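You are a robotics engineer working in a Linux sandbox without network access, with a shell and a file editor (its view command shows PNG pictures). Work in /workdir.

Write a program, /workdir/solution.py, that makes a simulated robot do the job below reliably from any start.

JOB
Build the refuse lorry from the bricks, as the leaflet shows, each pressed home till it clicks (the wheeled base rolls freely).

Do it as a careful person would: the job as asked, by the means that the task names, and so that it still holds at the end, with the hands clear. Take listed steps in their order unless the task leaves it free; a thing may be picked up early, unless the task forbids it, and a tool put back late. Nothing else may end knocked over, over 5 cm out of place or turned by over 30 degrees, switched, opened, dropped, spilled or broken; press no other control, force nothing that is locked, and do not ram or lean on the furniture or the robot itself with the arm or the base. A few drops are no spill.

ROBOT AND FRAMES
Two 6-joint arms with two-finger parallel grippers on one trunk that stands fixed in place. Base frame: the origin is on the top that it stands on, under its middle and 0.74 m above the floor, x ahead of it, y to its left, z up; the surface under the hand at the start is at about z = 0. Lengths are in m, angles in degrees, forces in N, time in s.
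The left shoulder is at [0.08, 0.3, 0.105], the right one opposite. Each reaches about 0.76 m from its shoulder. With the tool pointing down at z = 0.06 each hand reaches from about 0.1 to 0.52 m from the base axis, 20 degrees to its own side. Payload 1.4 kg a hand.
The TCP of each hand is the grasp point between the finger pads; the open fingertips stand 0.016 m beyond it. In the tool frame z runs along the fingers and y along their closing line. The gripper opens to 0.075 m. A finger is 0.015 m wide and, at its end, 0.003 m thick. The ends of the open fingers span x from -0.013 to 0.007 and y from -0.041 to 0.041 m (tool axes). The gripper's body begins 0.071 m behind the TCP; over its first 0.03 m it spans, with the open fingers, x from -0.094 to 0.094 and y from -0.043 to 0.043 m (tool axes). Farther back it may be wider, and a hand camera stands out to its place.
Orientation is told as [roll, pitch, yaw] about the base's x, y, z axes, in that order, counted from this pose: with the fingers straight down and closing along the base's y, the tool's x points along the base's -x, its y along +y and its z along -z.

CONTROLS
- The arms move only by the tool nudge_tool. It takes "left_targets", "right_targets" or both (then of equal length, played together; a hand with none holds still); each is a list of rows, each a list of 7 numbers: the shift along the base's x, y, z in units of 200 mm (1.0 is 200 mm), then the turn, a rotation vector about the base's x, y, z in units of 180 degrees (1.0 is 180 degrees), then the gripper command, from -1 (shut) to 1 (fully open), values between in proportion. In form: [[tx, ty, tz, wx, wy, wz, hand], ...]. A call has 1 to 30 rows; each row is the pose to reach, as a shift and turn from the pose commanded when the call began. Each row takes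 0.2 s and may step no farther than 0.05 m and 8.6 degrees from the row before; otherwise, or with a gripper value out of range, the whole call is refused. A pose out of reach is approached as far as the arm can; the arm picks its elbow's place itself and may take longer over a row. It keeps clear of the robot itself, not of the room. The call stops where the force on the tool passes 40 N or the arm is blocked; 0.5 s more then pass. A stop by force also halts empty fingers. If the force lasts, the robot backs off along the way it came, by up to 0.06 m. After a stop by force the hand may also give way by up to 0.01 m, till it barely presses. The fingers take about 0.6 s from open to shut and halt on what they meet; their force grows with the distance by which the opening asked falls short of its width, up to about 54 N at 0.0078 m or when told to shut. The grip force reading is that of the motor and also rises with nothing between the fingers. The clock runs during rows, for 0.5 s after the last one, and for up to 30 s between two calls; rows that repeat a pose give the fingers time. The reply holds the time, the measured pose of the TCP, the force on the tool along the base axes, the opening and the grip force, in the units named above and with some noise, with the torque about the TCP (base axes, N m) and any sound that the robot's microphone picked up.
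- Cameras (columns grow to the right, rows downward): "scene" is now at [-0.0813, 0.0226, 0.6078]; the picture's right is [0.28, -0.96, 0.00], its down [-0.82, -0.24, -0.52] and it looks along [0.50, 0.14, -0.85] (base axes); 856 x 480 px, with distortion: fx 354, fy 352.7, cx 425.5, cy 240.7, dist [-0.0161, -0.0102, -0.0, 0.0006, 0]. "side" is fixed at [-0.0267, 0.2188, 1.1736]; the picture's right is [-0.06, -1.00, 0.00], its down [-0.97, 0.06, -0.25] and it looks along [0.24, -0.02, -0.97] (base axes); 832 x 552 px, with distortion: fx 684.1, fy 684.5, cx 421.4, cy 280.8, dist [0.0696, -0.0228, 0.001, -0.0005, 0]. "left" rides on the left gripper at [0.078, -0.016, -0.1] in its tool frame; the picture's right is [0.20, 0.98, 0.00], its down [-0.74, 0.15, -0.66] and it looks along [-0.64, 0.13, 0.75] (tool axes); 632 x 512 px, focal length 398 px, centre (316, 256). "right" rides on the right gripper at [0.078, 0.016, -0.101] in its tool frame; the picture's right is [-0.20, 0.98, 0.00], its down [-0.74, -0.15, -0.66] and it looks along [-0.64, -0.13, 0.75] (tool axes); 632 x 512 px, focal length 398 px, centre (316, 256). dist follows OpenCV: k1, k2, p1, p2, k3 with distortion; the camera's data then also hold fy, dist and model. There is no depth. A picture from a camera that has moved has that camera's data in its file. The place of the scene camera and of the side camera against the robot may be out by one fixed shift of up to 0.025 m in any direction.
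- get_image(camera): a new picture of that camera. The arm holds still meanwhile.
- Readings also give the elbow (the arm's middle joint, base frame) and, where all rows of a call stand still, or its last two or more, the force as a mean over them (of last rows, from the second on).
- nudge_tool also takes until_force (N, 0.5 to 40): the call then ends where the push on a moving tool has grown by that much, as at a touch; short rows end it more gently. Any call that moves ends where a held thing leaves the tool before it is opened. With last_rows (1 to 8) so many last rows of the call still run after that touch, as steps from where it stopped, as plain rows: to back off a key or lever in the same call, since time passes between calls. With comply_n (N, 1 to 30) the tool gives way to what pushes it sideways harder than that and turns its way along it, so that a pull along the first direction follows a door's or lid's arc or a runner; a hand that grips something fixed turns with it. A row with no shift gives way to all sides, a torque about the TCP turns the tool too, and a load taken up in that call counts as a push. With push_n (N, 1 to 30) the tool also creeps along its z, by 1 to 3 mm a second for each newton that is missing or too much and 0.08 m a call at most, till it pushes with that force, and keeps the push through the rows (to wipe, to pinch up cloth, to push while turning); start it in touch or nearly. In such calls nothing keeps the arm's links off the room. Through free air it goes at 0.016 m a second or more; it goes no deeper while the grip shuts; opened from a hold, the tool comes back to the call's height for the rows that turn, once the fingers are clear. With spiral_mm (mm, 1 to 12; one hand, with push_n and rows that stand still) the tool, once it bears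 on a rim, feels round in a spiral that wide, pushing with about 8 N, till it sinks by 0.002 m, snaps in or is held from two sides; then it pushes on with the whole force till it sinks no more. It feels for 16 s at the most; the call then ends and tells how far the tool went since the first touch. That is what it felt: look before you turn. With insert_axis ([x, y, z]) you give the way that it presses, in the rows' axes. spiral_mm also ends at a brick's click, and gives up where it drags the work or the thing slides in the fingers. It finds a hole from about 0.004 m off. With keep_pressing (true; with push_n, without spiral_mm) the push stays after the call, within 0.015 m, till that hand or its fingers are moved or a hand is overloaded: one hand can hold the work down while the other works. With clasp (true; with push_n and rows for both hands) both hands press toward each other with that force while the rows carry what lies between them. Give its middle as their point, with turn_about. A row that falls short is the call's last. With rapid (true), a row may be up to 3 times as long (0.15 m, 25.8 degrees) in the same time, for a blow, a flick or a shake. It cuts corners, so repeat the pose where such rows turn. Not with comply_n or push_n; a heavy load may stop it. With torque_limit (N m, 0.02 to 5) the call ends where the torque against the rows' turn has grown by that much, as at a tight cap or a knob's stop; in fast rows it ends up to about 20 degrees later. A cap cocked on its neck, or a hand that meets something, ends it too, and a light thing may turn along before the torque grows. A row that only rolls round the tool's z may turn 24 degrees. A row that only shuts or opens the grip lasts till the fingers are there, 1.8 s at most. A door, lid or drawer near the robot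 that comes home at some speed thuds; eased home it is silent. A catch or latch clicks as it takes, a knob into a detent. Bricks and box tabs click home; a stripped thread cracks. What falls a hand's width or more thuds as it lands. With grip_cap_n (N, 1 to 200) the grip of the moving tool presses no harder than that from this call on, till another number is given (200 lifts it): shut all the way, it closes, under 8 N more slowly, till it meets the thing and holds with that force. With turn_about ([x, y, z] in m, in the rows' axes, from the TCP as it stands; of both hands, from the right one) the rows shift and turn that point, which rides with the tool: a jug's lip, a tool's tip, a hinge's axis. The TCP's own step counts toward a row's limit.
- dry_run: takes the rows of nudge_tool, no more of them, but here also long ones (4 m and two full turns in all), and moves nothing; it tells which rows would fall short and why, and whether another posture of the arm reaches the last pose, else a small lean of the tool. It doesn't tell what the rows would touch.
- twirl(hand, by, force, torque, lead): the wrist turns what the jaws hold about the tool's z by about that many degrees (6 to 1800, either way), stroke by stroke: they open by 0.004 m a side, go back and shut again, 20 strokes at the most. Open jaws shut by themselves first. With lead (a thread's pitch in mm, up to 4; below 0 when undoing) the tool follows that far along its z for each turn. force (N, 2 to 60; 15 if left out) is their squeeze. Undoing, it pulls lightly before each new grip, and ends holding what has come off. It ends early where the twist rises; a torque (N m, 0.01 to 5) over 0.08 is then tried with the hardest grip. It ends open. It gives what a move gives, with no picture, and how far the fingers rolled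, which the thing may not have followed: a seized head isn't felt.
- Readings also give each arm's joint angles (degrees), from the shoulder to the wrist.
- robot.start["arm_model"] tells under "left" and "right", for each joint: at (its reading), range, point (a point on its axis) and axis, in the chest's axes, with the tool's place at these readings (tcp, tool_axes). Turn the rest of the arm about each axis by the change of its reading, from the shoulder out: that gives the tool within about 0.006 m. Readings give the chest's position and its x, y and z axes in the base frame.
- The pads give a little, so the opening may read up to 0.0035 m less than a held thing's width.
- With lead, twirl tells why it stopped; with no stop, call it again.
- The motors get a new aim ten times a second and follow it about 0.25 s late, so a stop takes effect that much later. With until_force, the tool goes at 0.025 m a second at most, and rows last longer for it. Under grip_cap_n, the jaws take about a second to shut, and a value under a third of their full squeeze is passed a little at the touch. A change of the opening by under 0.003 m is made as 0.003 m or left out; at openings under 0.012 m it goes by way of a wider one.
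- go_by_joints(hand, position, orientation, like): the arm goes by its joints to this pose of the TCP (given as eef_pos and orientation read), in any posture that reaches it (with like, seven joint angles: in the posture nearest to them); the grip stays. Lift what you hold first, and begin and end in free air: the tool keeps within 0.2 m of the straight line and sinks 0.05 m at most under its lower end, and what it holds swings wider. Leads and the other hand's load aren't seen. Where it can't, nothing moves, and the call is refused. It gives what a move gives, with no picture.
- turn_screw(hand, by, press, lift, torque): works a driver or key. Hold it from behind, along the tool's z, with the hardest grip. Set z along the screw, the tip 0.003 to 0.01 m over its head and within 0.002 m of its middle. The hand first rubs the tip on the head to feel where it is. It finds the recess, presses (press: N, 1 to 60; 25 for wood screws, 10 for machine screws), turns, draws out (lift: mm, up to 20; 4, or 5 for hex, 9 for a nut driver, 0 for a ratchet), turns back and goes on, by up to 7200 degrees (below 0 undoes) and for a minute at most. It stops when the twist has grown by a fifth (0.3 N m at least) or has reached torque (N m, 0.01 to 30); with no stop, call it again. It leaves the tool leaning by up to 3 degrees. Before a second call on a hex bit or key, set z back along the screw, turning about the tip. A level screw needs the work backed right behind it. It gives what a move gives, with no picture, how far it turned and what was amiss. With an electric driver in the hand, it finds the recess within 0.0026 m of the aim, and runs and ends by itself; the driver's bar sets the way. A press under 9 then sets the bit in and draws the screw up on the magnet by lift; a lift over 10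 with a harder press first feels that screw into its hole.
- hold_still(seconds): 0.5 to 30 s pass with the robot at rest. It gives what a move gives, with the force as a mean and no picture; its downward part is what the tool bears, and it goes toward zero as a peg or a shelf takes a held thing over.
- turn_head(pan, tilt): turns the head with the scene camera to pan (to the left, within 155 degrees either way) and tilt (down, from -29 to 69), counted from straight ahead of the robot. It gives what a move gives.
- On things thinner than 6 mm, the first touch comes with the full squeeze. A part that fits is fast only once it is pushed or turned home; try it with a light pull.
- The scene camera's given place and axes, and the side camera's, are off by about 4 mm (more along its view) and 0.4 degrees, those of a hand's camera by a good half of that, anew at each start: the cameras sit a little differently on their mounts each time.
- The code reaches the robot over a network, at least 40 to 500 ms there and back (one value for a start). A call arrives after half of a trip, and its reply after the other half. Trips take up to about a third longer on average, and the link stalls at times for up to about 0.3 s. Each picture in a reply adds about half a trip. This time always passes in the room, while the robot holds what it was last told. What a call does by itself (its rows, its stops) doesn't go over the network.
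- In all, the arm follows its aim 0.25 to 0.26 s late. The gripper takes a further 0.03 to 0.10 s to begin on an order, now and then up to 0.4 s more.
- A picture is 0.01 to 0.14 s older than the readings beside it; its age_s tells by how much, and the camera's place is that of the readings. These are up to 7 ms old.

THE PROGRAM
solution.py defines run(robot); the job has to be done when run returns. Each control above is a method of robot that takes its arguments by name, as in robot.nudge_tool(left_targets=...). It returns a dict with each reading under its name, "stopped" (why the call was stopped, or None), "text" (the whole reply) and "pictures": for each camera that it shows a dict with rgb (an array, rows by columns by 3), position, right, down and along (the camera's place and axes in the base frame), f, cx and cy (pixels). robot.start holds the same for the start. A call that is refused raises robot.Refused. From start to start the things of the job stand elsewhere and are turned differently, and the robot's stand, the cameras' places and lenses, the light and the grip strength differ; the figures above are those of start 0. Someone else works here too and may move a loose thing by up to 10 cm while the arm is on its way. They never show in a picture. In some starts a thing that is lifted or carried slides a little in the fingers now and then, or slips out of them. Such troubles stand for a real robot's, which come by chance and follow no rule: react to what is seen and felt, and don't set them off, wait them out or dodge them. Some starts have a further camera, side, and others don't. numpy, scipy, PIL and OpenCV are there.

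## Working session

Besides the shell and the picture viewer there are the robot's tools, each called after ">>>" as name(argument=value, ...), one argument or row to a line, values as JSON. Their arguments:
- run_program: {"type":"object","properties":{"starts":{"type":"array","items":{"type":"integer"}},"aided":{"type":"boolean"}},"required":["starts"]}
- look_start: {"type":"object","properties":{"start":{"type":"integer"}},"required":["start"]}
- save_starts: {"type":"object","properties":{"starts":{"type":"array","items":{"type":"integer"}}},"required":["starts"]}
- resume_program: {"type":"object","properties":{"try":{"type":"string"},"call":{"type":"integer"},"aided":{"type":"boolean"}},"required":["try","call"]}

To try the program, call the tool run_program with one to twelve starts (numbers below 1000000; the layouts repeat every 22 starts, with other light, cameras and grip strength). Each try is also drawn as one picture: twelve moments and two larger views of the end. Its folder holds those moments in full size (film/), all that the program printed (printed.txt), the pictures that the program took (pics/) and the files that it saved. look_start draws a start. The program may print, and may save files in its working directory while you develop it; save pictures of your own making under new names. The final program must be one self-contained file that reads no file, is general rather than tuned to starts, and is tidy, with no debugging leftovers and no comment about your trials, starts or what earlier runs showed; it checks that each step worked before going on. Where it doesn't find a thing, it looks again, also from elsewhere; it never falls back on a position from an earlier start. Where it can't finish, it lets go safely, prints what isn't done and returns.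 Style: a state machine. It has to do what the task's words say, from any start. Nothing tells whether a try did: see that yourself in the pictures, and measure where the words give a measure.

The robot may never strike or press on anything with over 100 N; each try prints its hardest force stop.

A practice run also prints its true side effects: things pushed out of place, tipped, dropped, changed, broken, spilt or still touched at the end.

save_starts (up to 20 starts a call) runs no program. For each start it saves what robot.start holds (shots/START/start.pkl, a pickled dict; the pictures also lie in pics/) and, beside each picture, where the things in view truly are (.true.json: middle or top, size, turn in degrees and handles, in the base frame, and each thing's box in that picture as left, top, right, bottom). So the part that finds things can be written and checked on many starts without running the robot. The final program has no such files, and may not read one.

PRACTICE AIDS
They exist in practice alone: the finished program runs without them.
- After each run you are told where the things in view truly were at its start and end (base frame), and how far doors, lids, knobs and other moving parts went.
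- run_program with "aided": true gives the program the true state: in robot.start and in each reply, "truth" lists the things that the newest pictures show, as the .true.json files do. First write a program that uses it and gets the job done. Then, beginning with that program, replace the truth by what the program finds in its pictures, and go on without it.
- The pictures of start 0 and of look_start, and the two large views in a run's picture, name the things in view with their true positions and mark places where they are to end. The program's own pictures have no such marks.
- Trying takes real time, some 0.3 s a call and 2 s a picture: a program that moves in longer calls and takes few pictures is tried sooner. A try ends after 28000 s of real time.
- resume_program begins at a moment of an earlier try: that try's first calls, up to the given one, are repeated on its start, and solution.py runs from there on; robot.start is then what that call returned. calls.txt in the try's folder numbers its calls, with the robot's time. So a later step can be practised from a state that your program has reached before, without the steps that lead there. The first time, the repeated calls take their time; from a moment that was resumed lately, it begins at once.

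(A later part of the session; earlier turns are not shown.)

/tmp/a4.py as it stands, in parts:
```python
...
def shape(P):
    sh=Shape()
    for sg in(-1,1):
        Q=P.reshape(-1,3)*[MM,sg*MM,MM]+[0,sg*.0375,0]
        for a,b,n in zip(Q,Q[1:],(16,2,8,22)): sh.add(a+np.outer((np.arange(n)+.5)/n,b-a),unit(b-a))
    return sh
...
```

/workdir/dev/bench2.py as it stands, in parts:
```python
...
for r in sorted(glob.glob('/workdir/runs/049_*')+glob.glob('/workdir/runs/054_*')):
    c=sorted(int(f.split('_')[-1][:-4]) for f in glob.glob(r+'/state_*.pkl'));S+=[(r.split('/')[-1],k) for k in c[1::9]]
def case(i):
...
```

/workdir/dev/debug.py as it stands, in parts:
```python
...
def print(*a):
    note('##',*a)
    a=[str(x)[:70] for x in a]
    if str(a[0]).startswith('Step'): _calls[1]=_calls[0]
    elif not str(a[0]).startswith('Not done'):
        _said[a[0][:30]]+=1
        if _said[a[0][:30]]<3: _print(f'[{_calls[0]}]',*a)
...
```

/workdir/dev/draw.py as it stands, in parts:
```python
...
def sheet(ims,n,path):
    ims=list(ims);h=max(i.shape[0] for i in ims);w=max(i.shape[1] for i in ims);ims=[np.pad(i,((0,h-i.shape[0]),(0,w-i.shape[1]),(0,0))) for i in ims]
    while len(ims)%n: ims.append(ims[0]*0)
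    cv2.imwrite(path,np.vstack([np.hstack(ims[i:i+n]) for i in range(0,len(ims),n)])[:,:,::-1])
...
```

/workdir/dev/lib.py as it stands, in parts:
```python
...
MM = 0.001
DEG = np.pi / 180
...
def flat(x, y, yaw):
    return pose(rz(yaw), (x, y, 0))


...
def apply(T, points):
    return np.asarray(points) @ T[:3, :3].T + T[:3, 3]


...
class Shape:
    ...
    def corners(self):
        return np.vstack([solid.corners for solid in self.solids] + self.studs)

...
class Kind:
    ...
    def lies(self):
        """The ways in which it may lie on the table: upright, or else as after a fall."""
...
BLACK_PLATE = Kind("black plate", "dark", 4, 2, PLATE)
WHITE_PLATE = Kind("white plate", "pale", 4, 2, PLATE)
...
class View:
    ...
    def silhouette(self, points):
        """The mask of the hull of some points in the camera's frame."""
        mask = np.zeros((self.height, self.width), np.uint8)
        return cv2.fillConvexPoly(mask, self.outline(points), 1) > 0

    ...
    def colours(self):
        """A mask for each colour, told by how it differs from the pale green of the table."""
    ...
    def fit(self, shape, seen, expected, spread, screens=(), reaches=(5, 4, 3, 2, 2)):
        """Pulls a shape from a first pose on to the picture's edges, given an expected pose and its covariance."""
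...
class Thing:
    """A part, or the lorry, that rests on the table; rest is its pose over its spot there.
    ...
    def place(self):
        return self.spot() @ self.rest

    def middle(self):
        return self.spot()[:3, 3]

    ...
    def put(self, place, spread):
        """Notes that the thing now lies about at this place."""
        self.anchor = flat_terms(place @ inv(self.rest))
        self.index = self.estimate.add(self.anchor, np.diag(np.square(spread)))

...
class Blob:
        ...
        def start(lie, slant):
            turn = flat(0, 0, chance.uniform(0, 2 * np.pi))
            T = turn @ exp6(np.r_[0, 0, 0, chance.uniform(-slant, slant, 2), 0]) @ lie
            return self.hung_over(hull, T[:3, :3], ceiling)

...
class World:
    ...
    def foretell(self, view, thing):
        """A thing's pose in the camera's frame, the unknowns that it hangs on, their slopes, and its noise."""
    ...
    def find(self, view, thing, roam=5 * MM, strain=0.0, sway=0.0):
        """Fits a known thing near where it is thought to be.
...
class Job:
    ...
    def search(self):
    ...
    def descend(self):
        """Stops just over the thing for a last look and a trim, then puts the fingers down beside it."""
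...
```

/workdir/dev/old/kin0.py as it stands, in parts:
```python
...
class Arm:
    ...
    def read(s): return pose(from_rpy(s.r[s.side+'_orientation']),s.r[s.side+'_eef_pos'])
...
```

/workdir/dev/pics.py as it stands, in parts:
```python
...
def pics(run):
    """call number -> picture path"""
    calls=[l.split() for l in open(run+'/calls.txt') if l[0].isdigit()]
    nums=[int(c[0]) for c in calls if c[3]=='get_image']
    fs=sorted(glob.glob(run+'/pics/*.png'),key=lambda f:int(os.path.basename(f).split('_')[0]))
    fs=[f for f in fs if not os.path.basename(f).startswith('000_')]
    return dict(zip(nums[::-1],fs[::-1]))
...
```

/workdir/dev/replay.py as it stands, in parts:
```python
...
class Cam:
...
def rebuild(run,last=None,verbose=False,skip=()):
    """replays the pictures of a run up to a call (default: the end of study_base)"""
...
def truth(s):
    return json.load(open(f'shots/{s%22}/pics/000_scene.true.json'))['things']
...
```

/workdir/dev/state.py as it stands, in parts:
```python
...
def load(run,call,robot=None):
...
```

```bash
cd /workdir && sed -n 144,420p dev/src/46_world.py
```

```text
class World:
    """What is known of the table: where the things are, and which spots still need a look."""

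    RANGE, WARY = 0.37, 12 * MM

    def __init__(self):
        self.estimate, self.things, self.room, self.looks = Filter(), [], None, 0
        self.stock = Counter([BASE] + [slot.kind for slot in LEAFLET])
        self.base_found, self.lost_lorry, self.fallen = False, None, set()
        self.wary = self.WARY
        self.clicks, self.glimpses = 0, []
        xs, ys = np.arange(-0.2, 0.85, 0.015), np.arange(-1.05, 1.05, 0.015)
        self.cells = np.array([(x, y, 0.0) for x in xs for y in ys])
        self.unseen = np.zeros(len(self.cells))

    def listen(self, reply):
        """Counts the parts that are home: each clicks as it gets there, and pops if it comes up again."""
        heard = " ".join(line for line in reply.get("text", "").splitlines() if line.startswith("heard"))
        self.clicks += heard.count("click") - heard.count("pop")

    def foretell(self, view, thing):
        """A thing's pose in the camera's frame, the unknowns that it hangs on, their slopes, and its noise."""
        view.camera = view.calibration.tool(view.q, view.slack) @ view.calibration.mount()
        seen = inv(view.camera) @ thing.place()
        slopes, noise = view.calibration.effects(view.q, view.slack, seen)
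        # The swing's slope is taken at a fixed point, or the filter would think it can tell the swing's offset.
        lever = thing.anchor - view.calibration.stated_foot
        slopes[:, 0] = thing.slopes() @ [lever[1], -lever[0], -1]
        return seen, np.r_[view.calibration.index, thing.index], np.c_[slopes, thing.slopes()], noise

    def screens(self, view, thing):
        return [solid.moved(inv(view.camera)) for other in self.things
                if other is not thing and np.linalg.norm(other.middle() - thing.middle()) < 0.15
                for solid in (other.bodies() if thing.perched else other.bulk())]

    def find(self, view, thing, roam=5 * MM, strain=0.0, sway=0.0):
        """Fits a known thing near where it is thought to be.

        Strain allows for an arm that bends under load, and sway for a turn about the thing's length.
        """
        seen, index, slopes, noise = self.foretell(view, thing)
        spread = self.estimate.spread(index, slopes) + noise + freedom(thing.rest, roam)
        spread += np.diag(np.square([strain] * 3 + [strain / 0.12] * 3))
        spread[3, 3] += sway ** 2
        screens = self.screens(view, thing)
        reach = 2 * np.sqrt(np.trace(spread[:3, :3])) * view.focal / seen[2, 3]
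        count = int(np.sqrt(np.trace(spread[3:, 3:])) / (3 * DEG))
        turns = [inv(thing.rest) @ flat(0, 0, i * 5 * DEG) @ thing.rest for i in range(-count, count + 1)]
        _, start = max((view.slide(thing.shape, seen @ turn, reach, screens) for turn in turns), key=lambda s: s[0])
        return view.fit(thing.shape, start, seen, spread, screens)

    def off_by_a_stud(self, view, shape, fit, screens=()):
        """Rows of studs look alike: tries the fits one stud away, and goes on while one is better."""
        loose = np.diag(np.square([3 * MM] * 3 + [1 * DEG] * 3))
        for _ in range(3):
            starts = [fit.seen @ shift(x * PITCH, y * PITCH) for x, y in ((1, 0), (-1, 0), (0, 1), (0, -1))]
            rival = max((view.fit(shape, start, start, loose, screens, (3, 2)) for start in starts),
                        key=lambda f: f.score)
            if rival.score <= fit.score:
                break
            fit = rival
        return fit

    def find_lorry(self, view, lorry, roam, strain=0.0):
        """Fits the lorry where it is expected and, if it fits poorly there, all along the way in which it rolls."""
        fit = self.find(view, lorry, roam, strain, 0.7 * DEG)
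        loose = np.diag(np.square([2 * MM] * 3 + [0.7 * DEG] * 3))
        starts = [fit.seen @ shift(x * MM) for x in range(-18, 19, 2) if fit.score < 0.65]
        return max([fit] + [view.fit(lorry.shape, start, start, loose) for start in starts],
                   key=lambda found: found.score)

    def absorb(self, view, thing, fit):
        """Learns from a sight. One that is out of line is put down to the thing having moved, then to the arm."""
        thing.last_seen = self.looks
        if thing.perched:
            return thing.put(view.camera @ fit.seen, Thing.LOOSE / 10)
        for attempt in range(5):
            seen, index, slopes, noise = self.foretell(view, thing)
            spread = self.estimate.spread(index, slopes) + noise * 4 ** max(attempt - 1, 0)
            deviation = np.linalg.solve(fit.information + np.linalg.inv(spread), fit.pull(seen))
            if deviation @ np.linalg.solve(spread, deviation) < 30:
                break
            if attempt == 0:
                thing.put(view.camera @ fit.seen, Thing.LOOSE)
            elif fit.score > 0.75 and fit.count > 150:
                self.estimate.loosen(view.calibration.index, Calibration.DRIFT * 15)
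        self.estimate.update(index, slopes, spread, fit.information, fit.pull(seen))
        self.foretell(view, thing)

    def survey(self, view):
        """Brings the map up to date with a picture from a hand's camera."""
        self.looks += 1
        self.estimate.loosen(view.calibration.index, Calibration.DRIFT)
        pixels = np.dstack(np.meshgrid(np.arange(2, view.width, 4), np.arange(2, view.height, 4)))
        ground = view.on_level(pixels)
        near = np.linalg.norm(ground - view.camera[:3, 3], axis=2) < self.RANGE + 0.1
        usable = (near & self.room.is_open(ground, 2 * MM)).repeat(4, 0).repeat(4, 1)[:view.height, :view.width]
        usable &= view.unscreened
        for kind in self.missing():
            if kind in self.fallen and kind is not BASE and self.lost_lorry is None:
                self.find_fallen(view, usable, kind)
        explained = np.zeros((view.height, view.width), bool)
        for thing in sorted(self.things, key=lambda thing: np.linalg.norm(thing.middle() - view.camera[:3, 3])):
            explained |= self.revisit(view, thing)
        hues = ("green", "orange", "blue", "yellow", "plain")
        for mask in self.patches(view, np.any([view.colours[hue] for hue in hues], axis=0) & usable & ~explained):
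            explained |= self.recapture(Blob(view, mask, usable & ~explained))
        for hue in hues:
            for mask in self.patches(view, view.colours[hue] & usable & ~explained):
                explained |= self.recognise(Blob(view, mask, usable & ~explained), hue)
        self.drop_surplus()
        looked = view.sample(view.unscreened, self.cells) & (
            np.linalg.norm(self.cells - view.camera[:3, 3], axis=1) < self.RANGE)
        settled = view.sample(explained | ~grown(~view.colours["table"] & ~explained, 2), self.cells)
        self.unseen[looked] *= np.where(settled[looked], 0.0, 0.5)
        for kind, point, look in self.glimpses:
            if look == self.looks and kind in self.missing():
                self.unseen[np.linalg.norm(self.cells - point, axis=1) < 25 * MM] = 3.0

    def revisit(self, view, thing):
        """Confirms a known thing, or forgets it if its place is bare. Returns the pixels that it explains."""
        seen = self.foretell(view, thing)[0]
        if seen[2, 3] < 0.05:
            return False
        mask = view.silhouette(apply(seen, thing.shape.corners()))
        shown = mask & view.unscreened
        if shown.sum() < 100 or np.linalg.norm(seen[:3, 3]) > self.RANGE:
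            return grown(mask, 8)
        fit = self.find(view, thing, strain=2 * MM * thing.perched)
        if thing.kind is BASE and fit.share > 0.6:
            fit = self.off_by_a_stud(view, thing.shape, fit, self.screens(view, thing))
        if fit.score > thing.kind.good_score and fit.share > 0.45:
            self.absorb(view, thing, fit)
            return grown(view.silhouette(apply(fit.seen, thing.shape.corners())), 4)
        whole = shown.sum() > 0.6 * cv2.contourArea(view.outline(apply(seen, thing.shape.corners())))
        if not whole or thing.kind is BASE and fit.score > 0.42:
            return grown(mask, 4)
        thing.last_seen = -1
        if thing.kind is BASE or thing.perched or view.colours["table"][shown].mean() > 0.7:
            self.forget(thing)
        return False

    def recapture(self, blob):
        """Takes the lost lorry back into the map if a blob of all colours shows it. Returns its pixels."""
        view, lorry = blob.view, self.lost_lorry
        if lorry is None or blob.mask.sum() < 4000:
            return False
        fit = self.guess(blob, lorry.shape, np.eye(4), lorry.anchor[2] + np.arange(-88, 89, 4) * DEG, 2)
        fit = self.off_by_a_stud(view, lorry.shape, fit)
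        if fit.score < BASE.good_score or fit.share < 0.35:
            return False
        lorry.put(view.camera @ fit.seen, Thing.LOOSE)
        self.absorb(view, lorry, fit)
        self.things = [thing for thing in self.things if lorry.bulk()[0].distance(thing.middle() + 3 * MM * UP) > 0]
        self.things.append(lorry)
        self.lost_lorry = None
        return grown(view.silhouette(apply(fit.seen, lorry.shape.corners())), 4)

    def forget(self, thing):
        if thing in self.things:
            self.things.remove(thing)
        if thing.kind is BASE and self.base_found:
            self.lost_lorry = thing
        self.doubt(thing.middle(), 0.14)

    def lose(self, thing):
        """Forgets a thing that may have tumbled."""
        self.forget(thing)
        self.fallen.add(thing.kind)

    def floor(self):
        """The height above which a hand is clear of whatever is not in the map."""
        return 50 * MM if self.lost_lorry is None else self.lost_lorry.top() + 14 * MM

    def doubt(self, point, radius):
        near = np.linalg.norm((self.cells - point)[:, :2], axis=1) < radius
        self.unseen[near & self.room.is_open(self.cells, 8 * MM)] = 1.0

    @staticmethod
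    def patches(view, mask):
        """The masks of the patches that are near enough and large enough to be a part."""
        mask = cv2.morphologyEx(mask.astype(np.uint8), cv2.MORPH_CLOSE, np.ones((5, 5)))
        count, labels, stats, middles = cv2.connectedComponentsWithStats(
            cv2.morphologyEx(mask, cv2.MORPH_OPEN, np.ones((5, 5))))
        for label in range(1, count):
            distance = np.linalg.norm(view.on_level(middles[label]) - view.camera[:3, 3])
            if distance < World.RANGE and stats[label, cv2.CC_STAT_AREA] * (distance / view.focal) ** 2 > 3e-4:
                yield labels == label

    def recognise(self, blob, hue):
        """Tries each kind of that hue on a blob and takes the best into the map. Returns its pixels."""
        view, colour = blob.view, blob.view.shade(blob.mask) if hue == "plain" else hue
        kinds = [kind for kind in KINDS
                 if kind.colour == colour and self.stock[kind] and not (kind is BASE and self.base_found)]
        guesses = [(self.guess(blob, kind.shape, rest, kind.turns(rest)), kind, rest)
                   for kind in kinds for rest in (kind.lies if kind in self.fallen else kind.lies[:1])]
        if not guesses:
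            return False
        fit, kind, rest = max(guesses, key=lambda guess: guess[0].evidence())
        if kind is BASE:
            fit = self.off_by_a_stud(view, kind.shape, fit)
        sure = fit.score > (0.65 if fit.share > 0.75 else 0.8) and fit.share > (0.75 if kind is BASE else 0.55)
        if not (sure or self.often_glimpsed(kind, view, fit)):
            return False
        thing = Thing(self.estimate, kind, view.camera @ fit.seen, rest, rest)
        self.absorb(view, thing, fit)
        self.things = [other for other in self.things if other.kind is BASE or other.perched
                       or np.linalg.norm(other.middle() - thing.middle()) > 0.025]
        self.things.append(thing)
        return grown(view.silhouette(apply(fit.seen, kind.shape.corners())), 4)

    def often_glimpsed(self, kind, view, fit):
        """A doubtful sight of a missing thing calls for a closer look; the third that agrees is believed."""
        if fit.score < 0.53 or fit.share < (0.75 if kind is BASE else 0.5) or kind not in self.missing():
            return False
        point = (view.camera @ fit.seen)[:3, 3]
        self.glimpses.append((kind, point, self.looks))
        agreeing = [other is kind and np.linalg.norm(known - point) < 15 * MM for other, known, _ in self.glimpses]
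        return sum(agreeing) % 3 == 0

    def guess(self, blob, shape, rest, turns, effort=1):
        """The best fit to a blob of a shape that rests on the table, from the turns at which their outlines agree."""
        view, hull = blob.view, shape.hull()
        poses = [blob.laid_over(hull, flat(0, 0, turn) @ rest, 3 * effort) for turn in turns]
        overlaps = np.array([blob.overlap(hull, seen) for seen in poses])
        chosen = [poses[i] for i in np.argsort(-overlaps)[:12 * effort]
                  if overlaps[i] > max(0.45, overlaps.max() - 0.12)]
        starts = sorted(((*view.slide(shape, seen, 12 * effort ** 2), seen) for seen in chosen), key=lambda s: -s[0])
        fits = [Fit(poses[0])]
        for _, start, seen in starts[:3 * effort]:
            slopes, noise = view.calibration.effects(view.q, view.slack, seen)
            spread = self.estimate.spread(view.calibration.index, slopes) + noise + freedom(rest, 20 * MM)
            fits.append(view.fit(shape, start, seen, spread))
        return max((fit for fit in fits if fit.count == 0 or blob.overlap(hull, fit.seen) > 0.5), key=Fit.evidence)

    def find_fallen(self, view, usable, kind):
        """Looks for a fallen part at any height and slant, wherever its hue shows and no known thing has that hue."""
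        alike = np.zeros_like(usable)
        bodies = [body for thing in self.things for body in zip(thing.bodies(), thing.shape.colours)]
        for solid, hue in sorted(bodies, key=lambda body: body[0].corners[:, 2].max()):
            corners = apply(inv(view.camera), solid.corners)
            if corners[:, 2].min() > 0.03:
                alike[view.silhouette(corners)] = hue == kind.hue
        usable = usable & ~grown(alike, 8)
        for mask in self.patches(view, view.colours[kind.hue] & usable):
            blob = Blob(view, mask, usable)
            fits = [self.guess(blob, kind.shape, lie, kind.turns(lie)) for lie in kind.lies]
            fit = max(fits + [blob.fit_freely(kind, max(thing.top() for thing in self.things))], key=Fit.evidence)
            (place, lie), hull = kind.nearest_lie(view.camera @ fit.seen), kind.shape.hull()
            turn = (place @ inv(lie))[:2, :2]
            spot = flat(*apply(place, UP * kind.height / 2)[:2], np.arctan2(turn[1, 0] - turn[0, 1], np.trace(turn)))
            corners = apply(place, hull)
            level = np.abs(corners - apply(spot @ lie, hull))[:, 2].max() < 4.5 * MM
            near = [thing for thing in self.things if thing.bulk()[0].distance(corners * [1, 1, 0]).min() < 30 * MM]
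            canopy = max([thing.top() for thing in near] + [12 * MM])
            if fit.score > kind.good_score + 0.17 and fit.share > 0.8 and corners[:, 2].min() < canopy + 5 * MM:
                thing = Thing(self.estimate, kind, place, lie if level else inv(spot) @ place, lie)
                thing.canopy = canopy * thing.perched
                return self.things.append(thing)

    def drop_surplus(self):
        """Where a kind is in the map too often, one has been moved: the one seen longest ago goes."""
        for kind in KINDS:
            for thing in sorted(self.all_of(kind), key=lambda thing: -thing.last_seen)[self.stock[kind]:]:
                self.things.remove(thing)

    def all_of(self, kind):
        return [thing for thing in self.things if thing.kind is kind]

    def missing(self):
        return [kind for kind in KINDS if len(self.all_of(kind)) < self.stock[kind]]

    def perched(self):
        return [thing for thing in self.things if thing.perched and self.lost_lorry is None]
```

```bash
cd /workdir && cat dev/replay.py dev/searches.py; wc dev/exp_shade.py; ls runs/062_start402/pics | head -12; head -c 600 runs/062_start402/calls.txt; ls runs | sed 's/_start.*//' | sort | uniq -c | tail -22 | tr '\n' ' '; df -h /workdir | tail -1
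```

```text
import sys,os;sys.path.insert(0,os.path.dirname(__file__));from pics import *
import time,re
class Cam:
    def __init__(s,p): s.p=p
    def get_image(s,camera): return {'pictures':{camera:s.p}}
def start_of(run):
    f=run+'/start.pkl'
    if os.path.exists(f): return pickle.load(open(f,'rb'))
    return pickle.load(open(f"shots/{int(run.split('start')[1])}/start.pkl",'rb'))
def rebuild(run,last=None,verbose=False,skip=()):
    """replays the pictures of a run up to a call (default: the end of study_base)"""
    class Rb: start=start_of(run)
    if last is None: last=int(re.search(r'\[(\d+)\] > decide',open(run+'/notes.txt').read())[1])
    w=World();L,R=Arm(Rb,'left',w),Arm(Rb,'right',w);L.other,R.other=R,L;A=dict(left=L,right=R);P=pics(run)
    w.room=Room([View(load(P[n])) for n in sorted(P) if 'scene' in P[n]][:3],[L.foot,R.foot]);w.unseen=1.0*w.room.is_open(w.cells,8*MM);views={}
    for n in sorted(P):
        side=P[n].split('_')[-1][:-4]
        if n>last or side not in A or n in skip: continue
        a=A[side];a.robot=Cam(load(P[n]));v=a.look();old=set(w.things);w.survey(v);views[n]=v
        if verbose: print(n,side,(a.q/DEG).round(),'+',[t.kind.name for t in w.things if t not in old],'-',[t.kind.name for t in old if t not in w.things])
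    w.room.register(w.things)
    return w,L,R,views
def truth(s):
    return json.load(open(f'shots/{s%22}/pics/000_scene.true.json'))['things']
def plan_picture(w,k=420,extra=()):
    X,Y=np.meshgrid(np.arange(0.85,-0.2,-1/k),np.arange(0.95,-0.8,-1/k),indexing='ij');P=np.dstack([X,Y,0*X]);im=np.zeros(X.shape+(3,),np.uint8)
    for v in w.room.views:
        x=np.dstack([v.sample(v.rgb[...,c],P) for c in range(3)]);im=np.where(x.sum(2,keepdims=True)>0,x,im).astype(np.uint8)
    px=lambda p:(np.c_[(0.95-p[:,1])*k,(0.85-p[:,0])*k]).astype(np.int32)
    for s in w.room.fixtures+w.room.plates: cv2.polylines(im,[cv2.convexHull(px(s.corners))],True,(255,0,0),1)
    for t in w.things:
        for s in t.bulk(): cv2.polylines(im,[cv2.convexHull(px(s.corners))],True,(255,0,255),1)
    return im
if __name__=='__main__':
    ims=[]
    for path in sys.argv[1:]:
        w,L,R,views=rebuild(path);s=int(re.search(r'start(\d+)',path)[1]);E=[]
        for t in truth(s):
            x=min(w.things,key=lambda x:np.linalg.norm(x.middle()[:2]-t['centre'][:2]));e=(x.middle()[:2]-t['centre'][:2])/MM;E.append(np.linalg.norm(e))
            if E[-1]>6: print('  ',t['name'],x.kind.name,e)
        print(path,len(w.things),'err',np.mean(E).round(1),np.max(E).round(1))
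        for a in(L,R):
            i=a.calibration.index;m=w.estimate.mean[i];sd=np.sqrt(np.diag(w.estimate.covariance))[i]
            print('  ',m[:9]/DEG,'shift',m[15:18]/MM,'lean',m[18:20]/DEG,'+-',sd[18:20]/DEG,'mount',m[20:23]/MM,'+-',sd[20:23]/MM)
        ims.append(plan_picture(w))
    sheet(ims,2,'dev/t.png')
import sys;sys.path.insert(0,'/workdir/dev');from replay import *
import io,contextlib
from multiprocessing import Pool
def one(run):
    s=int(re.search(r'start(\d+)',run)[1]);m=re.search(r'\[(\d+)\] > study_base',open(run+'/notes.txt').read());last=int(m[1]) if m else 150
    b=io.StringIO();t=time.time()
    with contextlib.redirect_stdout(b): w,L,R,views=rebuild(run,last,True)
    Ls=b.getvalue().strip().split('\n');adds=[l for l in Ls if "+ ['" in l];rem=sum(l.split('] - ')[1].count("'")//2 for l in Ls)
    E=[];bad=[]
    for x in truth(s):
        y=min(w.things,key=lambda y:np.linalg.norm(y.middle()[:2]-x['centre'][:2]));e=np.linalg.norm(y.middle()[:2]-x['centre'][:2])/MM;E.append(e)
        if e>8 or x['name'].split()[0] not in y.kind.name and y.kind is not BASE: bad.append((x['name'],y.kind.name,round(e)))
    return run,last,'last add',adds[-1].split()[0],'removed',rem,[k.name for k in w.missing()],'err',round(float(np.median(E)),1),bad,round(time.time()-t)
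if __name__=='__main__':
    for r in Pool(2).imap(one,sorted(sum([glob.glob(f'runs/{a}_start*') for a in sys.argv[1:]],[]))): print(*r,flush=True)
  27  128 1685 dev/exp_shade.py
000_left.json
000_left.png
000_right.json
000_right.png
000_scene.json
000_scene.png
000_side.json
000_side.png
006_scene.json
006_scene.png
008_scene.json
008_scene.png
1 5.1 s nudge_tool
2 10.3 s nudge_tool
3 12.3 s turn_head
4 12.5 s get_image
5 14.3 s turn_head
6 14.7 s get_image
7 16.5 s turn_head
8 16.9 s get_image
9 22.2 s nudge_tool
10 22.5 s get_image
11 27.3 s nudge_tool
12 27.5 s get_image
13 34.7 s nudge_tool
14 34.9 s get_image
15 37.9 s nudge_tool
16 38.2 s get_image
17 45.5 s nudge_tool
18 50.4 s nudge_tool
19 50.7 s get_image
20 59.4 s nudge_tool
21 64.4 s nudge_tool
22 64.7 s get_image
23 68.5 s nudge_tool
24 68.7 s get_image
25 71.4 s nudge_tool
26 71.6 s get_image
27 78.3 s nudge_tool
28 78.6 s get_image
29 85.8 s nudge_tool
30 90.7 s nudge_      1 041       1 042       1 043       1 044       1 045      12 046       1 047      12 048      12 049       8 050       1 051       6 052       6 053       8 054       6 055       1 056       1 057      12 058       1 059      12 060       8 061      12 062 /dev/vda        252G   25G   57G  31% /
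```

```bash
cd /workdir && export OMP_NUM_THREADS=1 && ls shots | tr '\n' ' '; cat > /tmp/r402.py <<'E'
import sys;sys.path.insert(0,'/workdir/dev');from replay import *
import replay
run='runs/062_start402'
replay.start_of=lambda run: pickle.load(open('runs/060_start314/start.pkl','rb'))
w,L,R,views=rebuild(run,110,True)
for t in w.things:
    if t.kind.hue=='plain': print(t.kind.name,t.middle().round(3))
E
python3 /tmp/r402.py | grep -i "plate\|tile\|window" | cut -c1-220; grep -n "robot.start\|\.start\[" dev/src/*.py
```

```text
0 1 10 11 12 13 14 15 16 17 18 19 2 20 21 22 23 3 4 5 6 7 8 9 10 left [ 60.   6.   2. -12.   1.   1.] + ['green 2x4 brick', 'green 2x4 brick', 'white plate'] - []
12 left [-18.   4.   6. -12. -11.  33.] + ['orange plate', 'orange 1x4 brick', 'wheeled base'] - []
14 left [ 48.  -4.  12. -12.  10.  87.] + ['green 2x4 brick', 'orange 1x4 brick', 'white plate'] - []
16 left [ 18.  -4.  12. -13.  10.  86.] + ['blue 2x2 brick', 'yellow tile', 'grey tile', 'window frame'] - []
19 left [-48.  -5.  12. -12. -11. -87.] + ['green sloped brick', 'black plate'] - []
47 right [  3.  -4.  12. -12.  10.  87.] + ['green 2x4 brick', 'black plate'] - []
58 left [ -20.   -3.   23.  -24.  -17. -101.] + ['white plate'] - ['black plate', 'white plate']
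67 left [ 39.  13.  -9. -15.   7.  46.] + ['white plate'] - ['white plate']
grey tile [0.35 0.42 0.  ]
window frame [0.23 0.4  0.  ]
black plate [ 0.32 -0.24  0.  ]
white plate [ 0.25 -0.01  0.  ]
white plate [0.15 0.59 0.  ]
dev/src/50_arm.py:73:        self.foot = np.r_[robot.start["arm_model"][side]["point"][0][:2], robot.start["chest position"][2]]
dev/src/50_arm.py:79:        self.take(robot.start)
dev/src/50_arm.py:81:        mount = inv(forward(self.q, self.foot)) @ camera_pose(robot.start["pictures"][side])
```

>>> save_starts(
  starts=[402],
)

```text
shots/402: start.pkl, pics/000_scene.true.json, pics/000_right.true.json, pics/000_left.true.json, pics/000_side.true.json
```

```bash
cd /workdir && export OMP_NUM_THREADS=1 && ls runs/062_start402/pics/05[0-9]* runs/062_start402/pics/06* | grep png | tr '\n' ' '; sed -i "s#runs/060_start314/start.pkl#shots/402/start.pkl#; s#rebuild(run,110,True)#rebuild(run,200,True)#" /tmp/r402.py; python3 /tmp/r402.py | grep -i "plate" | cut -c1-220
```

```text
runs/062_start402/pics/053_left.png runs/062_start402/pics/058_left.png runs/062_start402/pics/065_right.png runs/062_start402/pics/067_right.png runs/062_start402/pics/069_right.png 10 left [ 60.   6.   2. -12.   1.   1.] + ['green 2x4 brick', 'green 2x4 brick', 'white plate'] - []
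12 left [-19.   5.   5. -12. -11.  33.] + ['orange plate', 'orange 1x4 brick', 'wheeled base'] - []
14 left [ 48.  -4.  11. -12.  10.  87.] + ['green 2x4 brick', 'orange 1x4 brick', 'white plate'] - []
19 left [-48.  -5.  12. -12. -11. -87.] + ['green sloped brick', 'black plate'] - []
47 right [  3.  -3.  11. -12.  10.  87.] + ['green 2x4 brick', 'black plate'] - []
58 left [ -21.   -4.   23.  -24.  -17. -101.] + ['white plate'] - ['black plate', 'white plate']
67 left [ 39.  13. -10. -14.   7.  46.] + ['white plate'] - ['white plate']
130 left [ 33.  -4.  11. -12.  10.  88.] + ['white plate'] - ['white plate']
black plate [ 0.32 -0.24  0.  ]
white plate [ 0.25 -0.01  0.  ]
white plate [0.12 0.43 0.  ]
```

View /workdir/runs/062_start402/pics/058_left.png

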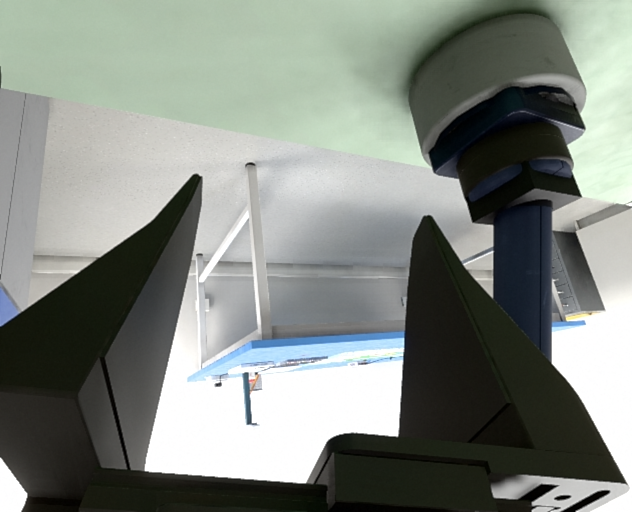

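```bash
cd /workdir && export OMP_NUM_THREADS=1 && cat dev/pics.py | head -30; python3 - <<'E'
import sys;sys.path.insert(0,'/workdir/dev');from pics import *
P=pics('runs/062_start402');print(P[58],P[19])
import shutil;shutil.copy(P[58],'dev/t.png')
E
```

```text
import sys,os;sys.path.insert(0,os.path.dirname(__file__));from draw import *
def pics(run):
    """call number -> picture path"""
    calls=[l.split() for l in open(run+'/calls.txt') if l[0].isdigit()]
    nums=[int(c[0]) for c in calls if c[3]=='get_image']
    fs=sorted(glob.glob(run+'/pics/*.png'),key=lambda f:int(os.path.basename(f).split('_')[0]))
    fs=[f for f in fs if not os.path.basename(f).startswith('000_')]
    return dict(zip(nums[::-1],fs[::-1]))
def readings(run,f):
    side=f.split('_')[-1][:-4];S=pickle.load(open(f"shots/{int(run.split('start')[1])%22}/start.pkl",'rb'))
    foot=np.r_[S['arm_model'][side]['point'][0][:2],S['chest position'][2]]
    roll,pitch,yaw=np.array(S[side+'_orientation'])*DEG
    mount=inv(pose(rz(yaw)@ry(pitch)@rx(roll)@DOWN,S[side+'_eef_pos']))@camera_pose(S['pictures'][side])
    return inverse(camera_pose(load(f))@inv(mount),foot)
if __name__=='__main__':
    # pics.py run first last [step] [cols] [scale]: contact sheet of the pictures of these calls
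    run=sys.argv[1];P=pics(run);a=[float(x) for x in sys.argv[2:]]+[None]*3;ims=[]
    for n in [n for n in sorted(P) if a[0]<=n<=a[1]][::int(a[2] or 1)]:
        im=cv2.imread(P[n])[:,:,::-1].copy();s=a[4] or 1;im=cv2.resize((255*(im/255.)**0.8).astype(np.uint8),None,fx=s,fy=s,interpolation=cv2.INTER_AREA)
        cv2.putText(im,str(n),(5,20),0,0.7,(255,0,0),2);ims.append(im)
    sheet(ims,int(a[3] or 3),'dev/t.png')
runs/062_start402/pics/078_left.png runs/062_start402/pics/025_left.png
```

View /workdir/dev/t.png

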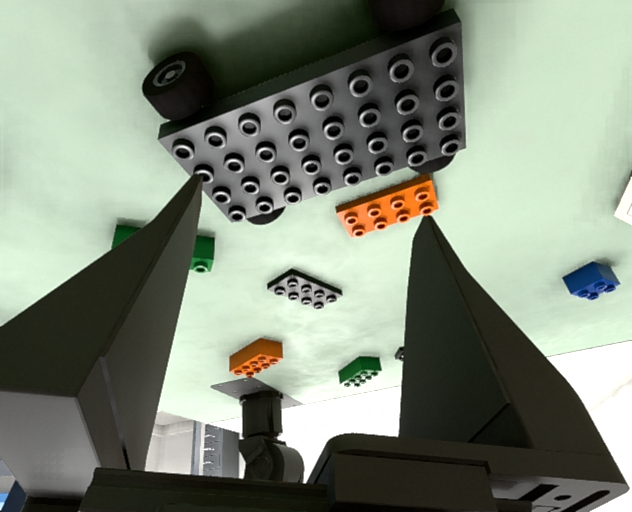

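```bash
cd /workdir && cat dev/debug.py dev/state.py dev/exp_shade.py; ls runs/060_start314/*.pkl | wc -l; sed -n 108,150p dev/src/50_arm.py; sed -n 88,125p dev/src/20_parts.py
```

```text
import pickle,time
np.set_printoptions(precision=2,suppress=True,linewidth=200,legacy='1.25')
def show(T): return np.r_[T[:3,3]/MM,rotvec(T[:3,:3])/DEG].round(1)
_log=open('notes.txt','w');_calls=[0,60]
_print=print;_said=Counter()
def note(*a): a and _print(f"[{_calls[0]}]",*[tuple(map(float,x)) if isinstance(x,(tuple,list)) and x and isinstance(x[0],float) else x for x in a],file=_log,flush=True)
def print(*a):
    note('##',*a)
    a=[str(x)[:70] for x in a]
    if str(a[0]).startswith('Step'): _calls[1]=_calls[0]
    elif not str(a[0]).startswith('Not done'):
        _said[a[0][:30]]+=1
        if _said[a[0][:30]]<3: _print(f'[{_calls[0]}]',*a)
SAVE=('bring','inspect','recover')
RESUME=None
_fixed={id(x):i for i,x in enumerate(KINDS+LEAFLET+[k.shape for k in KINDS])}
class _P(pickle.Pickler):
    def persistent_id(s,o): return 'robot' if isinstance(o,_Counted) else _fixed.get(id(o))
def _save(j,name):
    views=j.world.room.views if j.world.room else None
    try:
        if views:
            import copy,gzip
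            j.world.room.views=[copy.copy(v) for v in views]
            for v in j.world.room.views: v.rgb=v.smooth=None
        import gzip
        with gzip.open(f'state_{_calls[0]}.pkl','wb',1) as f: _P(f).dump((name,j))
    except Exception as e: note('save failed',repr(e))
    finally:
        if views: j.world.room.views=views
def _load(path,robot):
    fixed=KINDS+LEAFLET+[k.shape for k in KINDS]
    class U(pickle.Unpickler):
        def persistent_load(s,p): return robot if p=='robot' else fixed[p]
        def find_class(s,m,n): return globals()[n] if isinstance(globals().get(n),type) and globals()[n].__module__==Job.__module__ else super().find_class(m,n)
    return U(__import__('gzip').open(path,'rb')).load()
def _wrap(name):
    f=getattr(Job,name)
    def g(self):
        e=self.errand
        note('>',name,round(time.process_time()),*((e.arm.side,e.thing.kind.name,flat_terms(e.thing.spot())*[1,1,1/DEG],'PERCHED' if e.thing.perched else '','tilt',round(np.arccos(-e.grasp.tool[2,2])/DEG),'w',e.grasp.width,'to',None if e.spot is None else flat_terms(e.spot)*[1,1,1/DEG]) if name=='reach' else ()))
        if name in SAVE: _save(self,name)
        r=f(self)
        if name=='study_base': pickle.dump(dict(heads=[(v.rgb,v.camera,v.focal,v.centre) for v in self.world.room.views],things=[(t.kind.name,t.place()) for t in self.world.things]),open('map.pkl','wb'))
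        return r
    g.__name__=name;setattr(Job,name,g)
for _n in 'view_room search study_base decide choose_part prepare_site reach drag descend grip put_down bring lower align press start_over try_lifting tamp release inspect recover plan_tipping tip_out finish'.split():
    if hasattr(Job,_n): _wrap(_n)
class _Cap(BaseException): pass
class _Counted:
    def __init__(s,r): s._r=r
    def __getattr__(s,n):
        f=getattr(s._r,n)
        if n in('start','Refused'): return f
        def g(**k):
            _calls[0]+=1
            if _calls[0]-_calls[1]>300: raise _Cap
            r=f(**k)
            if 'heard' in r.get('text',''): note('  ',n,[l for l in r['text'].split('\n') if 'heard' in l])
            if n=='dry_run' and 'every row is in reach' not in r['text']: note('  dry',len(list(k.values())[0]),[l[:200] for l in r['text'].split('\n') if 'row' in l][:1])
            if r.get('stopped') or (n!='dry_run' and 'out of reach' in r['text']): note('!!',n,[l for l in r['text'].split('\n') if not l.startswith(('left_','right_','chest','head','truth'))])
            return r
        return g
def run(robot):
    import sys,types
    if Job.__module__ not in sys.modules or getattr(sys.modules[Job.__module__],'Job',None) is not Job:
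        m=types.ModuleType('lorry_mod');m.__dict__.update(globals());sys.modules['lorry_mod']=m
        for c in [c for c in globals().values() if isinstance(c,type) and c.__module__==Job.__module__]: c.__module__='lorry_mod'
    if RESUME:
        name,j=_load('/workdir/runs/%s/state_%d.pkl'%RESUME,_Counted(robot));_calls[:]=RESUME[1],RESUME[1]
        return _go(j,name)
    pickle.dump({k:(v if k!='pictures' else {c:{a:b for a,b in p.items() if a!='rgb'} for c,p in v.items()}) for k,v in robot.start.items()},open('start.pkl','wb'))
    _go(Job(_Counted(robot)),'view_room')
def _go(j,name):
    try: j.run(getattr(j,name))
    except _Cap: _print('CAP')
    _print('placed',20-len(j.to_do),'clicks',j.world.clicks,'calls',_calls[0],'cpu',round(time.process_time()))
"""load a saved Job state offline: from state import *; name,j=load('039_start35',637)"""
import sys,os,pickle,gzip;sys.path.insert(0,os.path.dirname(__file__))
import lib;from lib import *
np.set_printoptions(precision=2,suppress=True,linewidth=200)
lib.note=print
def show(T): return np.r_[T[:3,3]/MM,rotvec(T[:3,:3])/DEG].round(1)
lib.show=show
def load(run,call,robot=None):
    fixed=KINDS+LEAFLET+[k.shape for k in KINDS]
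    class U(pickle.Unpickler):
        def persistent_load(s,p): return robot if p=='robot' else fixed[p]
        def find_class(s,m,n): return getattr(lib,n) if m in('lorry_mod','solution','__main__') else super().find_class(m,n)
    name,j=U(gzip.open(f'/workdir/runs/{run}/state_{call}.pkl','rb')).load()
    for t in j.world.things+[j.lorry]+([j.errand.thing] if j.errand else []):
        if not hasattr(t,'lie'): t.lie,t.perched,t.canopy=t.rest,False,0.0
        if not hasattr(t,'hinders'): t.hinders=[]
    j.world.fallen=set(+j.world.fallen) if isinstance(j.world.fallen,Counter) else j.world.fallen
    j.lorry.shape=lorry_shape(len(j.built()));j.planner.lorry=j.lorry
    return name,j
import sys;sys.path.insert(0,'dev')
from replay import *
np.set_printoptions(precision=2,suppress=True,linewidth=200)
rows=[]
for run in sorted(glob.glob('runs/028_*')):
    s=int(run.split('start')[1])
    w,L,R,views=rebuild(run,85 if s==10 else None)
    for n,v in views.items():
        red,green,blue=cv2.split(np.log(cv2.GaussianBlur(v.smooth,(0,0),0.8)-17));light=(red+green+blue)/3
        light=light-np.median(light[v.colours['table']])
        for t in truth(s):
            if not any(k in t['name'] for k in ('black','white','grey two','base')): continue
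            kind=BASE if 'base' in t['name'] else WINDOW if 'window' in t['name'] else GREY_TILE if 'tile' in t['name'] else BLACK_PLATE if 'black' in t['name'] else WHITE_PLATE
            x=min(w.things,key=lambda x:np.linalg.norm(x.middle()[:2]-t['centre'][:2]))
            if np.linalg.norm(x.middle()[:2]-t['centre'][:2])>0.03: continue
            seen=w.foretell(v,x)[0]
            if seen[2,3]<0.05 or np.linalg.norm(seen[:3,3])>0.4: continue
            f=w.find(v,x)
            if f.score<0.6 or f.share<0.75: continue
            m=v.silhouette(apply(f.seen,x.shape.corners()))&v.unscreened
            if m.sum()<200: continue
            rows.append((kind.name,s,n,*np.percentile(light[m],[3,10,25,50])))
pickle.dump(rows,open('dev/shade.pkl','wb'))
for k in set(r[0] for r in rows):
    A=np.array([r[3:] for r in rows if r[0]==k]);print(k,len(A),'min',A.min(0),'max',A.max(0))
for r in sorted([r for r in rows if r[0]=='black plate'],key=lambda r:-r[4])[:6]: print(r[:3],np.array(r[3:]))
for r in sorted([r for r in rows if r[0]=='white plate'],key=lambda r:r[4])[:4]: print(r[:3],np.array(r[3:]))
45
        lean = rz(q[0])[:, 1] * -max(q[3] - HIGHEST[3] + 1 * DEG, 0)
        return pose(exp6(np.r_[0, 0, 0, lean])[:3, :3] @ T[:3, :3], T[:3, 3])

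    def look(self, background=None):
        """A picture, with the load fitted in it; background is a thing that may hide a part of the load."""
        view = View(self.robot.get_image(camera=self.side)["pictures"][self.side])
        view.calibration, view.slack = self.calibration, self.slack
        # The camera's stated place tells the joints more finely than the readings do, but a little askew.
        told = inverse(view.camera @ inv(self.calibration.stated_mount), self.foot)
        view.q = self.q + self.skew if told is None or told[2] < LOWEST[2] + 4 * DEG else told
        if self.at_rest:
            self.skew = view.q - self.q
        self.q = view.q - self.skew
        self.learn_friction()
        if not self.calibration.fingers_seen and self.gap > OPENING - 0.5 * MM:
            self.calibration.learn_seat(view)
        mount = self.calibration.mount()
        view.camera = self.calibration.tool(view.q, self.slack) @ mount
        view.screens = [solid.moved(inv(mount)) for solid in finger_solids(self.gap)]
        view.last_row = int(0.8 * view.height)
        if self.load is not None:
            solids = [] if background is None else background.shape.solids
            view.load = self.load.sight(view, mount, [s.moved(inv(view.camera) @ background.place()) for s in solids])
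            view.screens += [solid.moved(view.load.seen) for solid in self.load.thing.shape.solids]
            if self.load.thing.shape.studs:
                studs = np.array(self.load.thing.shape.studs) - UP * STUD / 2
                view.screens.append(box_round(studs,
                                              np.array([STUD_OUTER, STUD_OUTER, STUD / 2])).moved(view.load.seen))
        return view

    # Keeping clear of things.

    def bulk(self):
        """Two boxes round the arm as it stands parked, which it does whenever the other one moves."""
        points, axes, T = chain(PARKED, self.foot)
        links = link_balls(points, axes)[:, :3]
        column = np.r_[links[:3], [self.foot * [1, 1, 0]]]
        reach = np.r_[links[2:], apply(T, hand_balls(self.gap, self.side)[:, :3])]
        return [box_round(group, 0.045) for group in (column, reach)]

    def obstacles(self, margin, without=(), close=False):
        """What the arm has to keep clear of. For work close among things their true bodies count, not their bulk."""
        room, wary = self.world.room, self.world.wary
        return whole


class Kind:
    """A sort of part: its colour, size, shape and the turn after which it looks the same."""

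    def __init__(self, name, colour, columns, rows, height, form="brick"):
        self.name, self.colour, self.height, self.form = name, colour, height, form
        self.length, self.width = columns * PITCH, rows * PITCH
        self.good_score = 0.6 if colour != "dark" else 0.55 if form == "base" else 0.5
        self.period = 2 * np.pi if form == "slope" else np.pi / 2 if columns == rows else np.pi
        self.shape = shape = Shape()
        x, y = self.length / 2 - SEAM, self.width / 2 - SEAM
        if form == "slope":
            shape.prism(x, [(-y, SEAM), (y, SEAM), (y, height), (0, height), (-y, PLATE)])
        elif form == "round":
            shape.cylinder(pose(), x - 0.15 * MM, SEAM, height, 64)
        elif form == "base":
            shape.block(x, y, height - 9.8 * MM, height)
            for along, side in itertools.product((-1, 1), (-1, 1)):
                axle = pose(rx(-side * np.pi / 2), (along * 49 * MM, 0, 13.8 * MM))
                shape.cylinder(axle, 13.6 * MM, 33.6 * MM, 46.4 * MM, 16)
        else:
            shape.block(x, y, SEAM, height)
        if form not in ("base", "round"):
            shape.hollow(columns, rows)
        if form == "slope":
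            shape.stud_grid(columns, 1, height, PITCH / 2)
        elif form != "tile":
            shape.stud_grid(columns, rows, height)
        self.hue = "plain" if colour in ("dark", "pale") else colour
        shape.colours = [self.hue] * len(shape.solids)

    def resting(self, rotation):
        """Its pose over its spot on the table when it is turned thus."""
        corners = self.shape.corners() @ rotation.T
        return pose(rotation, np.r_[-(rotation @ UP)[:2] * self.height / 2, -corners[:, 2].min()])
```

```bash
cd /workdir && export OMP_NUM_THREADS=1 && cat > dev/exp_shade2.py <<'E'
import sys;sys.path.insert(0,'/workdir/dev')
from replay import *
import replay,state,lib
from multiprocessing import Pool
lib.note=lambda *a:None
def row(v,shape,fit,label,how,run,n):
    m=v.silhouette(apply(fit.seen,shape.corners()))&v.unscreened
    if m.sum()<100: return []
    red,green,blue=cv2.split(np.log(cv2.GaussianBlur(v.smooth,(0,0),0.8)-17));light=(red+green+blue)/3
    ys,xs=np.nonzero(m);box=np.s_[max(ys.min()-25,0):ys.max()+25,max(xs.min()-25,0):xs.max()+25]
    return [dict(label=label,how=how,run=run,n=n,d=np.linalg.norm(fit.seen[:3,3]),score=fit.score,share=fit.share,rgb=v.rgb[box].copy(),m=m[box].copy(),
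      light=light[box].astype(np.float16),usual=float(np.median(light[v.colours['table']])),black=v.colours['black'][box].copy(),plain=v.colours['plain'][box].copy(),table=v.colours['table'][box].copy())]
def one(run):
    rows=[];s=int(run.split('start')[1])
    try:
        N=open(run+'/notes.txt').read();P=pics(run)
        saved=sorted(int(f.split('_')[-1][:-4]) for f in glob.glob(run+'/state_*.pkl'))
        def look(j,n):
            a=j.arms[P[n].endswith('right.png')];a.robot=Cam(load(P[n]));a.load=None;a.gap=0.05;return a.look()
        # search views, fitted with the later calibration
        _,j=state.load(run[5:],saved[0]);w=j.world;last=int(re.search(r'\[(\d+)\] > decide',N)[1])
        T=[t for t in truth(s) if 'plate' in t['name'] and t['name'][0] in 'bw']
        things=[(x,t['name'][0]) for t in T for x in w.things if x.kind in(BLACK_PLATE,WHITE_PLATE) and np.linalg.norm(x.middle()[:2]-t['centre'][:2])<0.015]
        for n in sorted(P):
            if n>last or 'scene' in P[n]: continue
            v=look(j,n)
            for x,l in things:
                seen=w.foretell(v,x)[0]
                if seen[2,3]<0.05 or np.linalg.norm(seen[:3,3])>0.39 or (v.silhouette(apply(seen,x.shape.corners()))&v.unscreened).sum()<100: continue
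                f=w.find(v,x)
                if f.score>0.5 and f.share>0.45: rows+=row(v,x.shape,f,l,'far',run,n)
        for m in re.finditer(r'\[(\d+)\] > reach \d+ (\w+) (black|white) plate \[([^\]]*)\]\s+tilt.*\n(?:(?!.*> ).*\n)*\[(\d+)\] > descend.*\n(?:(?!.*> ).*\n)*\[(\d+)\] > grip',N):
            a,b,c=int(m[1]),int(m[5]),int(m[6]);sp=np.array(m[4].split(),float)*[1,1,DEG]
            _,j=state.load(run[5:],max([saved[0]]+[k for k in saved if k<=a]));w=j.world
            kind=BLACK_PLATE;x=Thing(w.estimate,kind,flat(*sp)@kind.lies[0],kind.lies[0],kind.lies[0]);x.put(x.place(),np.array([4*MM,4*MM,3*DEG]));w.things=[x]
            for how,k in(('hover',[k for k in P if a<k<=b]),('poised',[k for k in P if b<k<=c])):
                if not k: continue
                v=look(j,k[-1]);f=w.find(v,x)
                if f.score>0.5 and f.share>0.45: rows+=row(v,x.shape,f,m[3][0],how,run,k[-1])
    except Exception as e: print(run,repr(e))
    return rows
if __name__=='__main__':
    R=sum(Pool(2).map(one,sorted(sum([glob.glob(f'runs/{a}_start*') for a in sys.argv[1:]],[])),1),[])
    pickle.dump(R,open('dev/shade2.pkl','wb'));print(Counter((r['label'],r['how']) for r in R))
E
time python3 dev/exp_shade2.py 049 058 060 061 054 2>&1 | tail -20
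```

```text
Counter({('w', 'far'): 228, ('b', 'far'): 189, ('b', 'hover'): 188, ('b', 'poised'): 185, ('w', 'poised'): 166, ('w', 'hover'): 165})
real	0m44.790s
user	1m16.519s
sys	0m2.504s
```

```bash
cd /workdir && export OMP_NUM_THREADS=1 && cat > /tmp/an.py <<'E'
import pickle,numpy as np,cv2,sys
sys.path.insert(0,'dev');from draw import sheet
np.set_printoptions(precision=3,suppress=True,linewidth=200)
R=pickle.load(open('dev/shade2.pkl','rb'))
for r in R:
    r['f']=r['black'][r['m']].mean();l=r['light'].astype(float)-r['usual'];r['p']=np.percentile(l[r['m']],[3,10,25,50])
for how in('far','hover','poised'):
  for lo,hi in((0,.15),(.15,.22),(.22,.3),(.3,.4)):
    for l in 'bw':
        S=[r for r in R if r['how']==how and r['label']==l and lo<r['d']<=hi]
        if not S: continue
        f=np.array([r['f'] for r in S]);P=np.array([r['p'] for r in S])
        print(how,lo,l,len(S),'black share',(np.sort(f)[:3] if l=='b' else np.sort(f)[::-1][:3]),'pct',P.max(0) if l=='b' else P.min(0))
worst=sorted([r for r in R if r['label']=='b'],key=lambda r:r['f'])[:12]+sorted([r for r in R if r['label']=='w'],key=lambda r:-r['f'])[:12]
ims=[]
for r in worst:
    im=r['rgb'];k=200/max(im.shape[:2]);im=cv2.resize(im,None,fx=k,fy=k);o=np.zeros((200,200,3),np.uint8);o[:im.shape[0],:im.shape[1]]=im[:200,:200]
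    cv2.putText(o,'%s %.2f d%.2f'%(r['label'],r['f'],r['d']),(2,194),0,0.5,(255,0,0),1);ims.append(o)
sheet(ims,6,'dev/t.png')
E
python3 /tmp/an.py
```

```text
far 0.15 b 1 black share [0.396] pct [-2.862 -2.781 -2.474 -1.318]
far 0.15 w 3 black share [0. 0. 0.] pct [-1.063 -0.639 -0.288  0.24 ]
far 0.22 b 83 black share [0.    0.025 0.039] pct [-1.159 -0.87  -0.64  -0.401]
far 0.22 w 104 black share [0.004 0.001 0.001] pct [-1.385 -1.232 -0.637 -0.285]
far 0.3 b 105 black share [0.007 0.031 0.047] pct [-1.385 -1.102 -0.743 -0.43 ]
far 0.3 w 121 black share [0.269 0.001 0.001] pct [-1.794 -1.751 -1.671 -0.683]
hover 0.15 b 188 black share [0.102 0.145 0.185] pct [-1.952 -1.652 -1.237 -0.781]
hover 0.15 w 165 black share [0.002 0.002 0.001] pct [-1.356 -0.88  -0.557 -0.264]
poised 0 b 3 black share [0.507 0.811 0.861] pct [-2.474 -2.402 -2.296 -2.038]
poised 0 w 18 black share [0.011 0.004 0.   ] pct [-1.358 -1.005 -0.673 -0.372]
poised 0.15 b 182 black share [0.039 0.191 0.213] pct [-1.719 -1.38  -1.016 -0.657]
poised 0.15 w 148 black share [0.009 0.007 0.006] pct [-1.241 -0.866 -0.604 -0.37 ]
```

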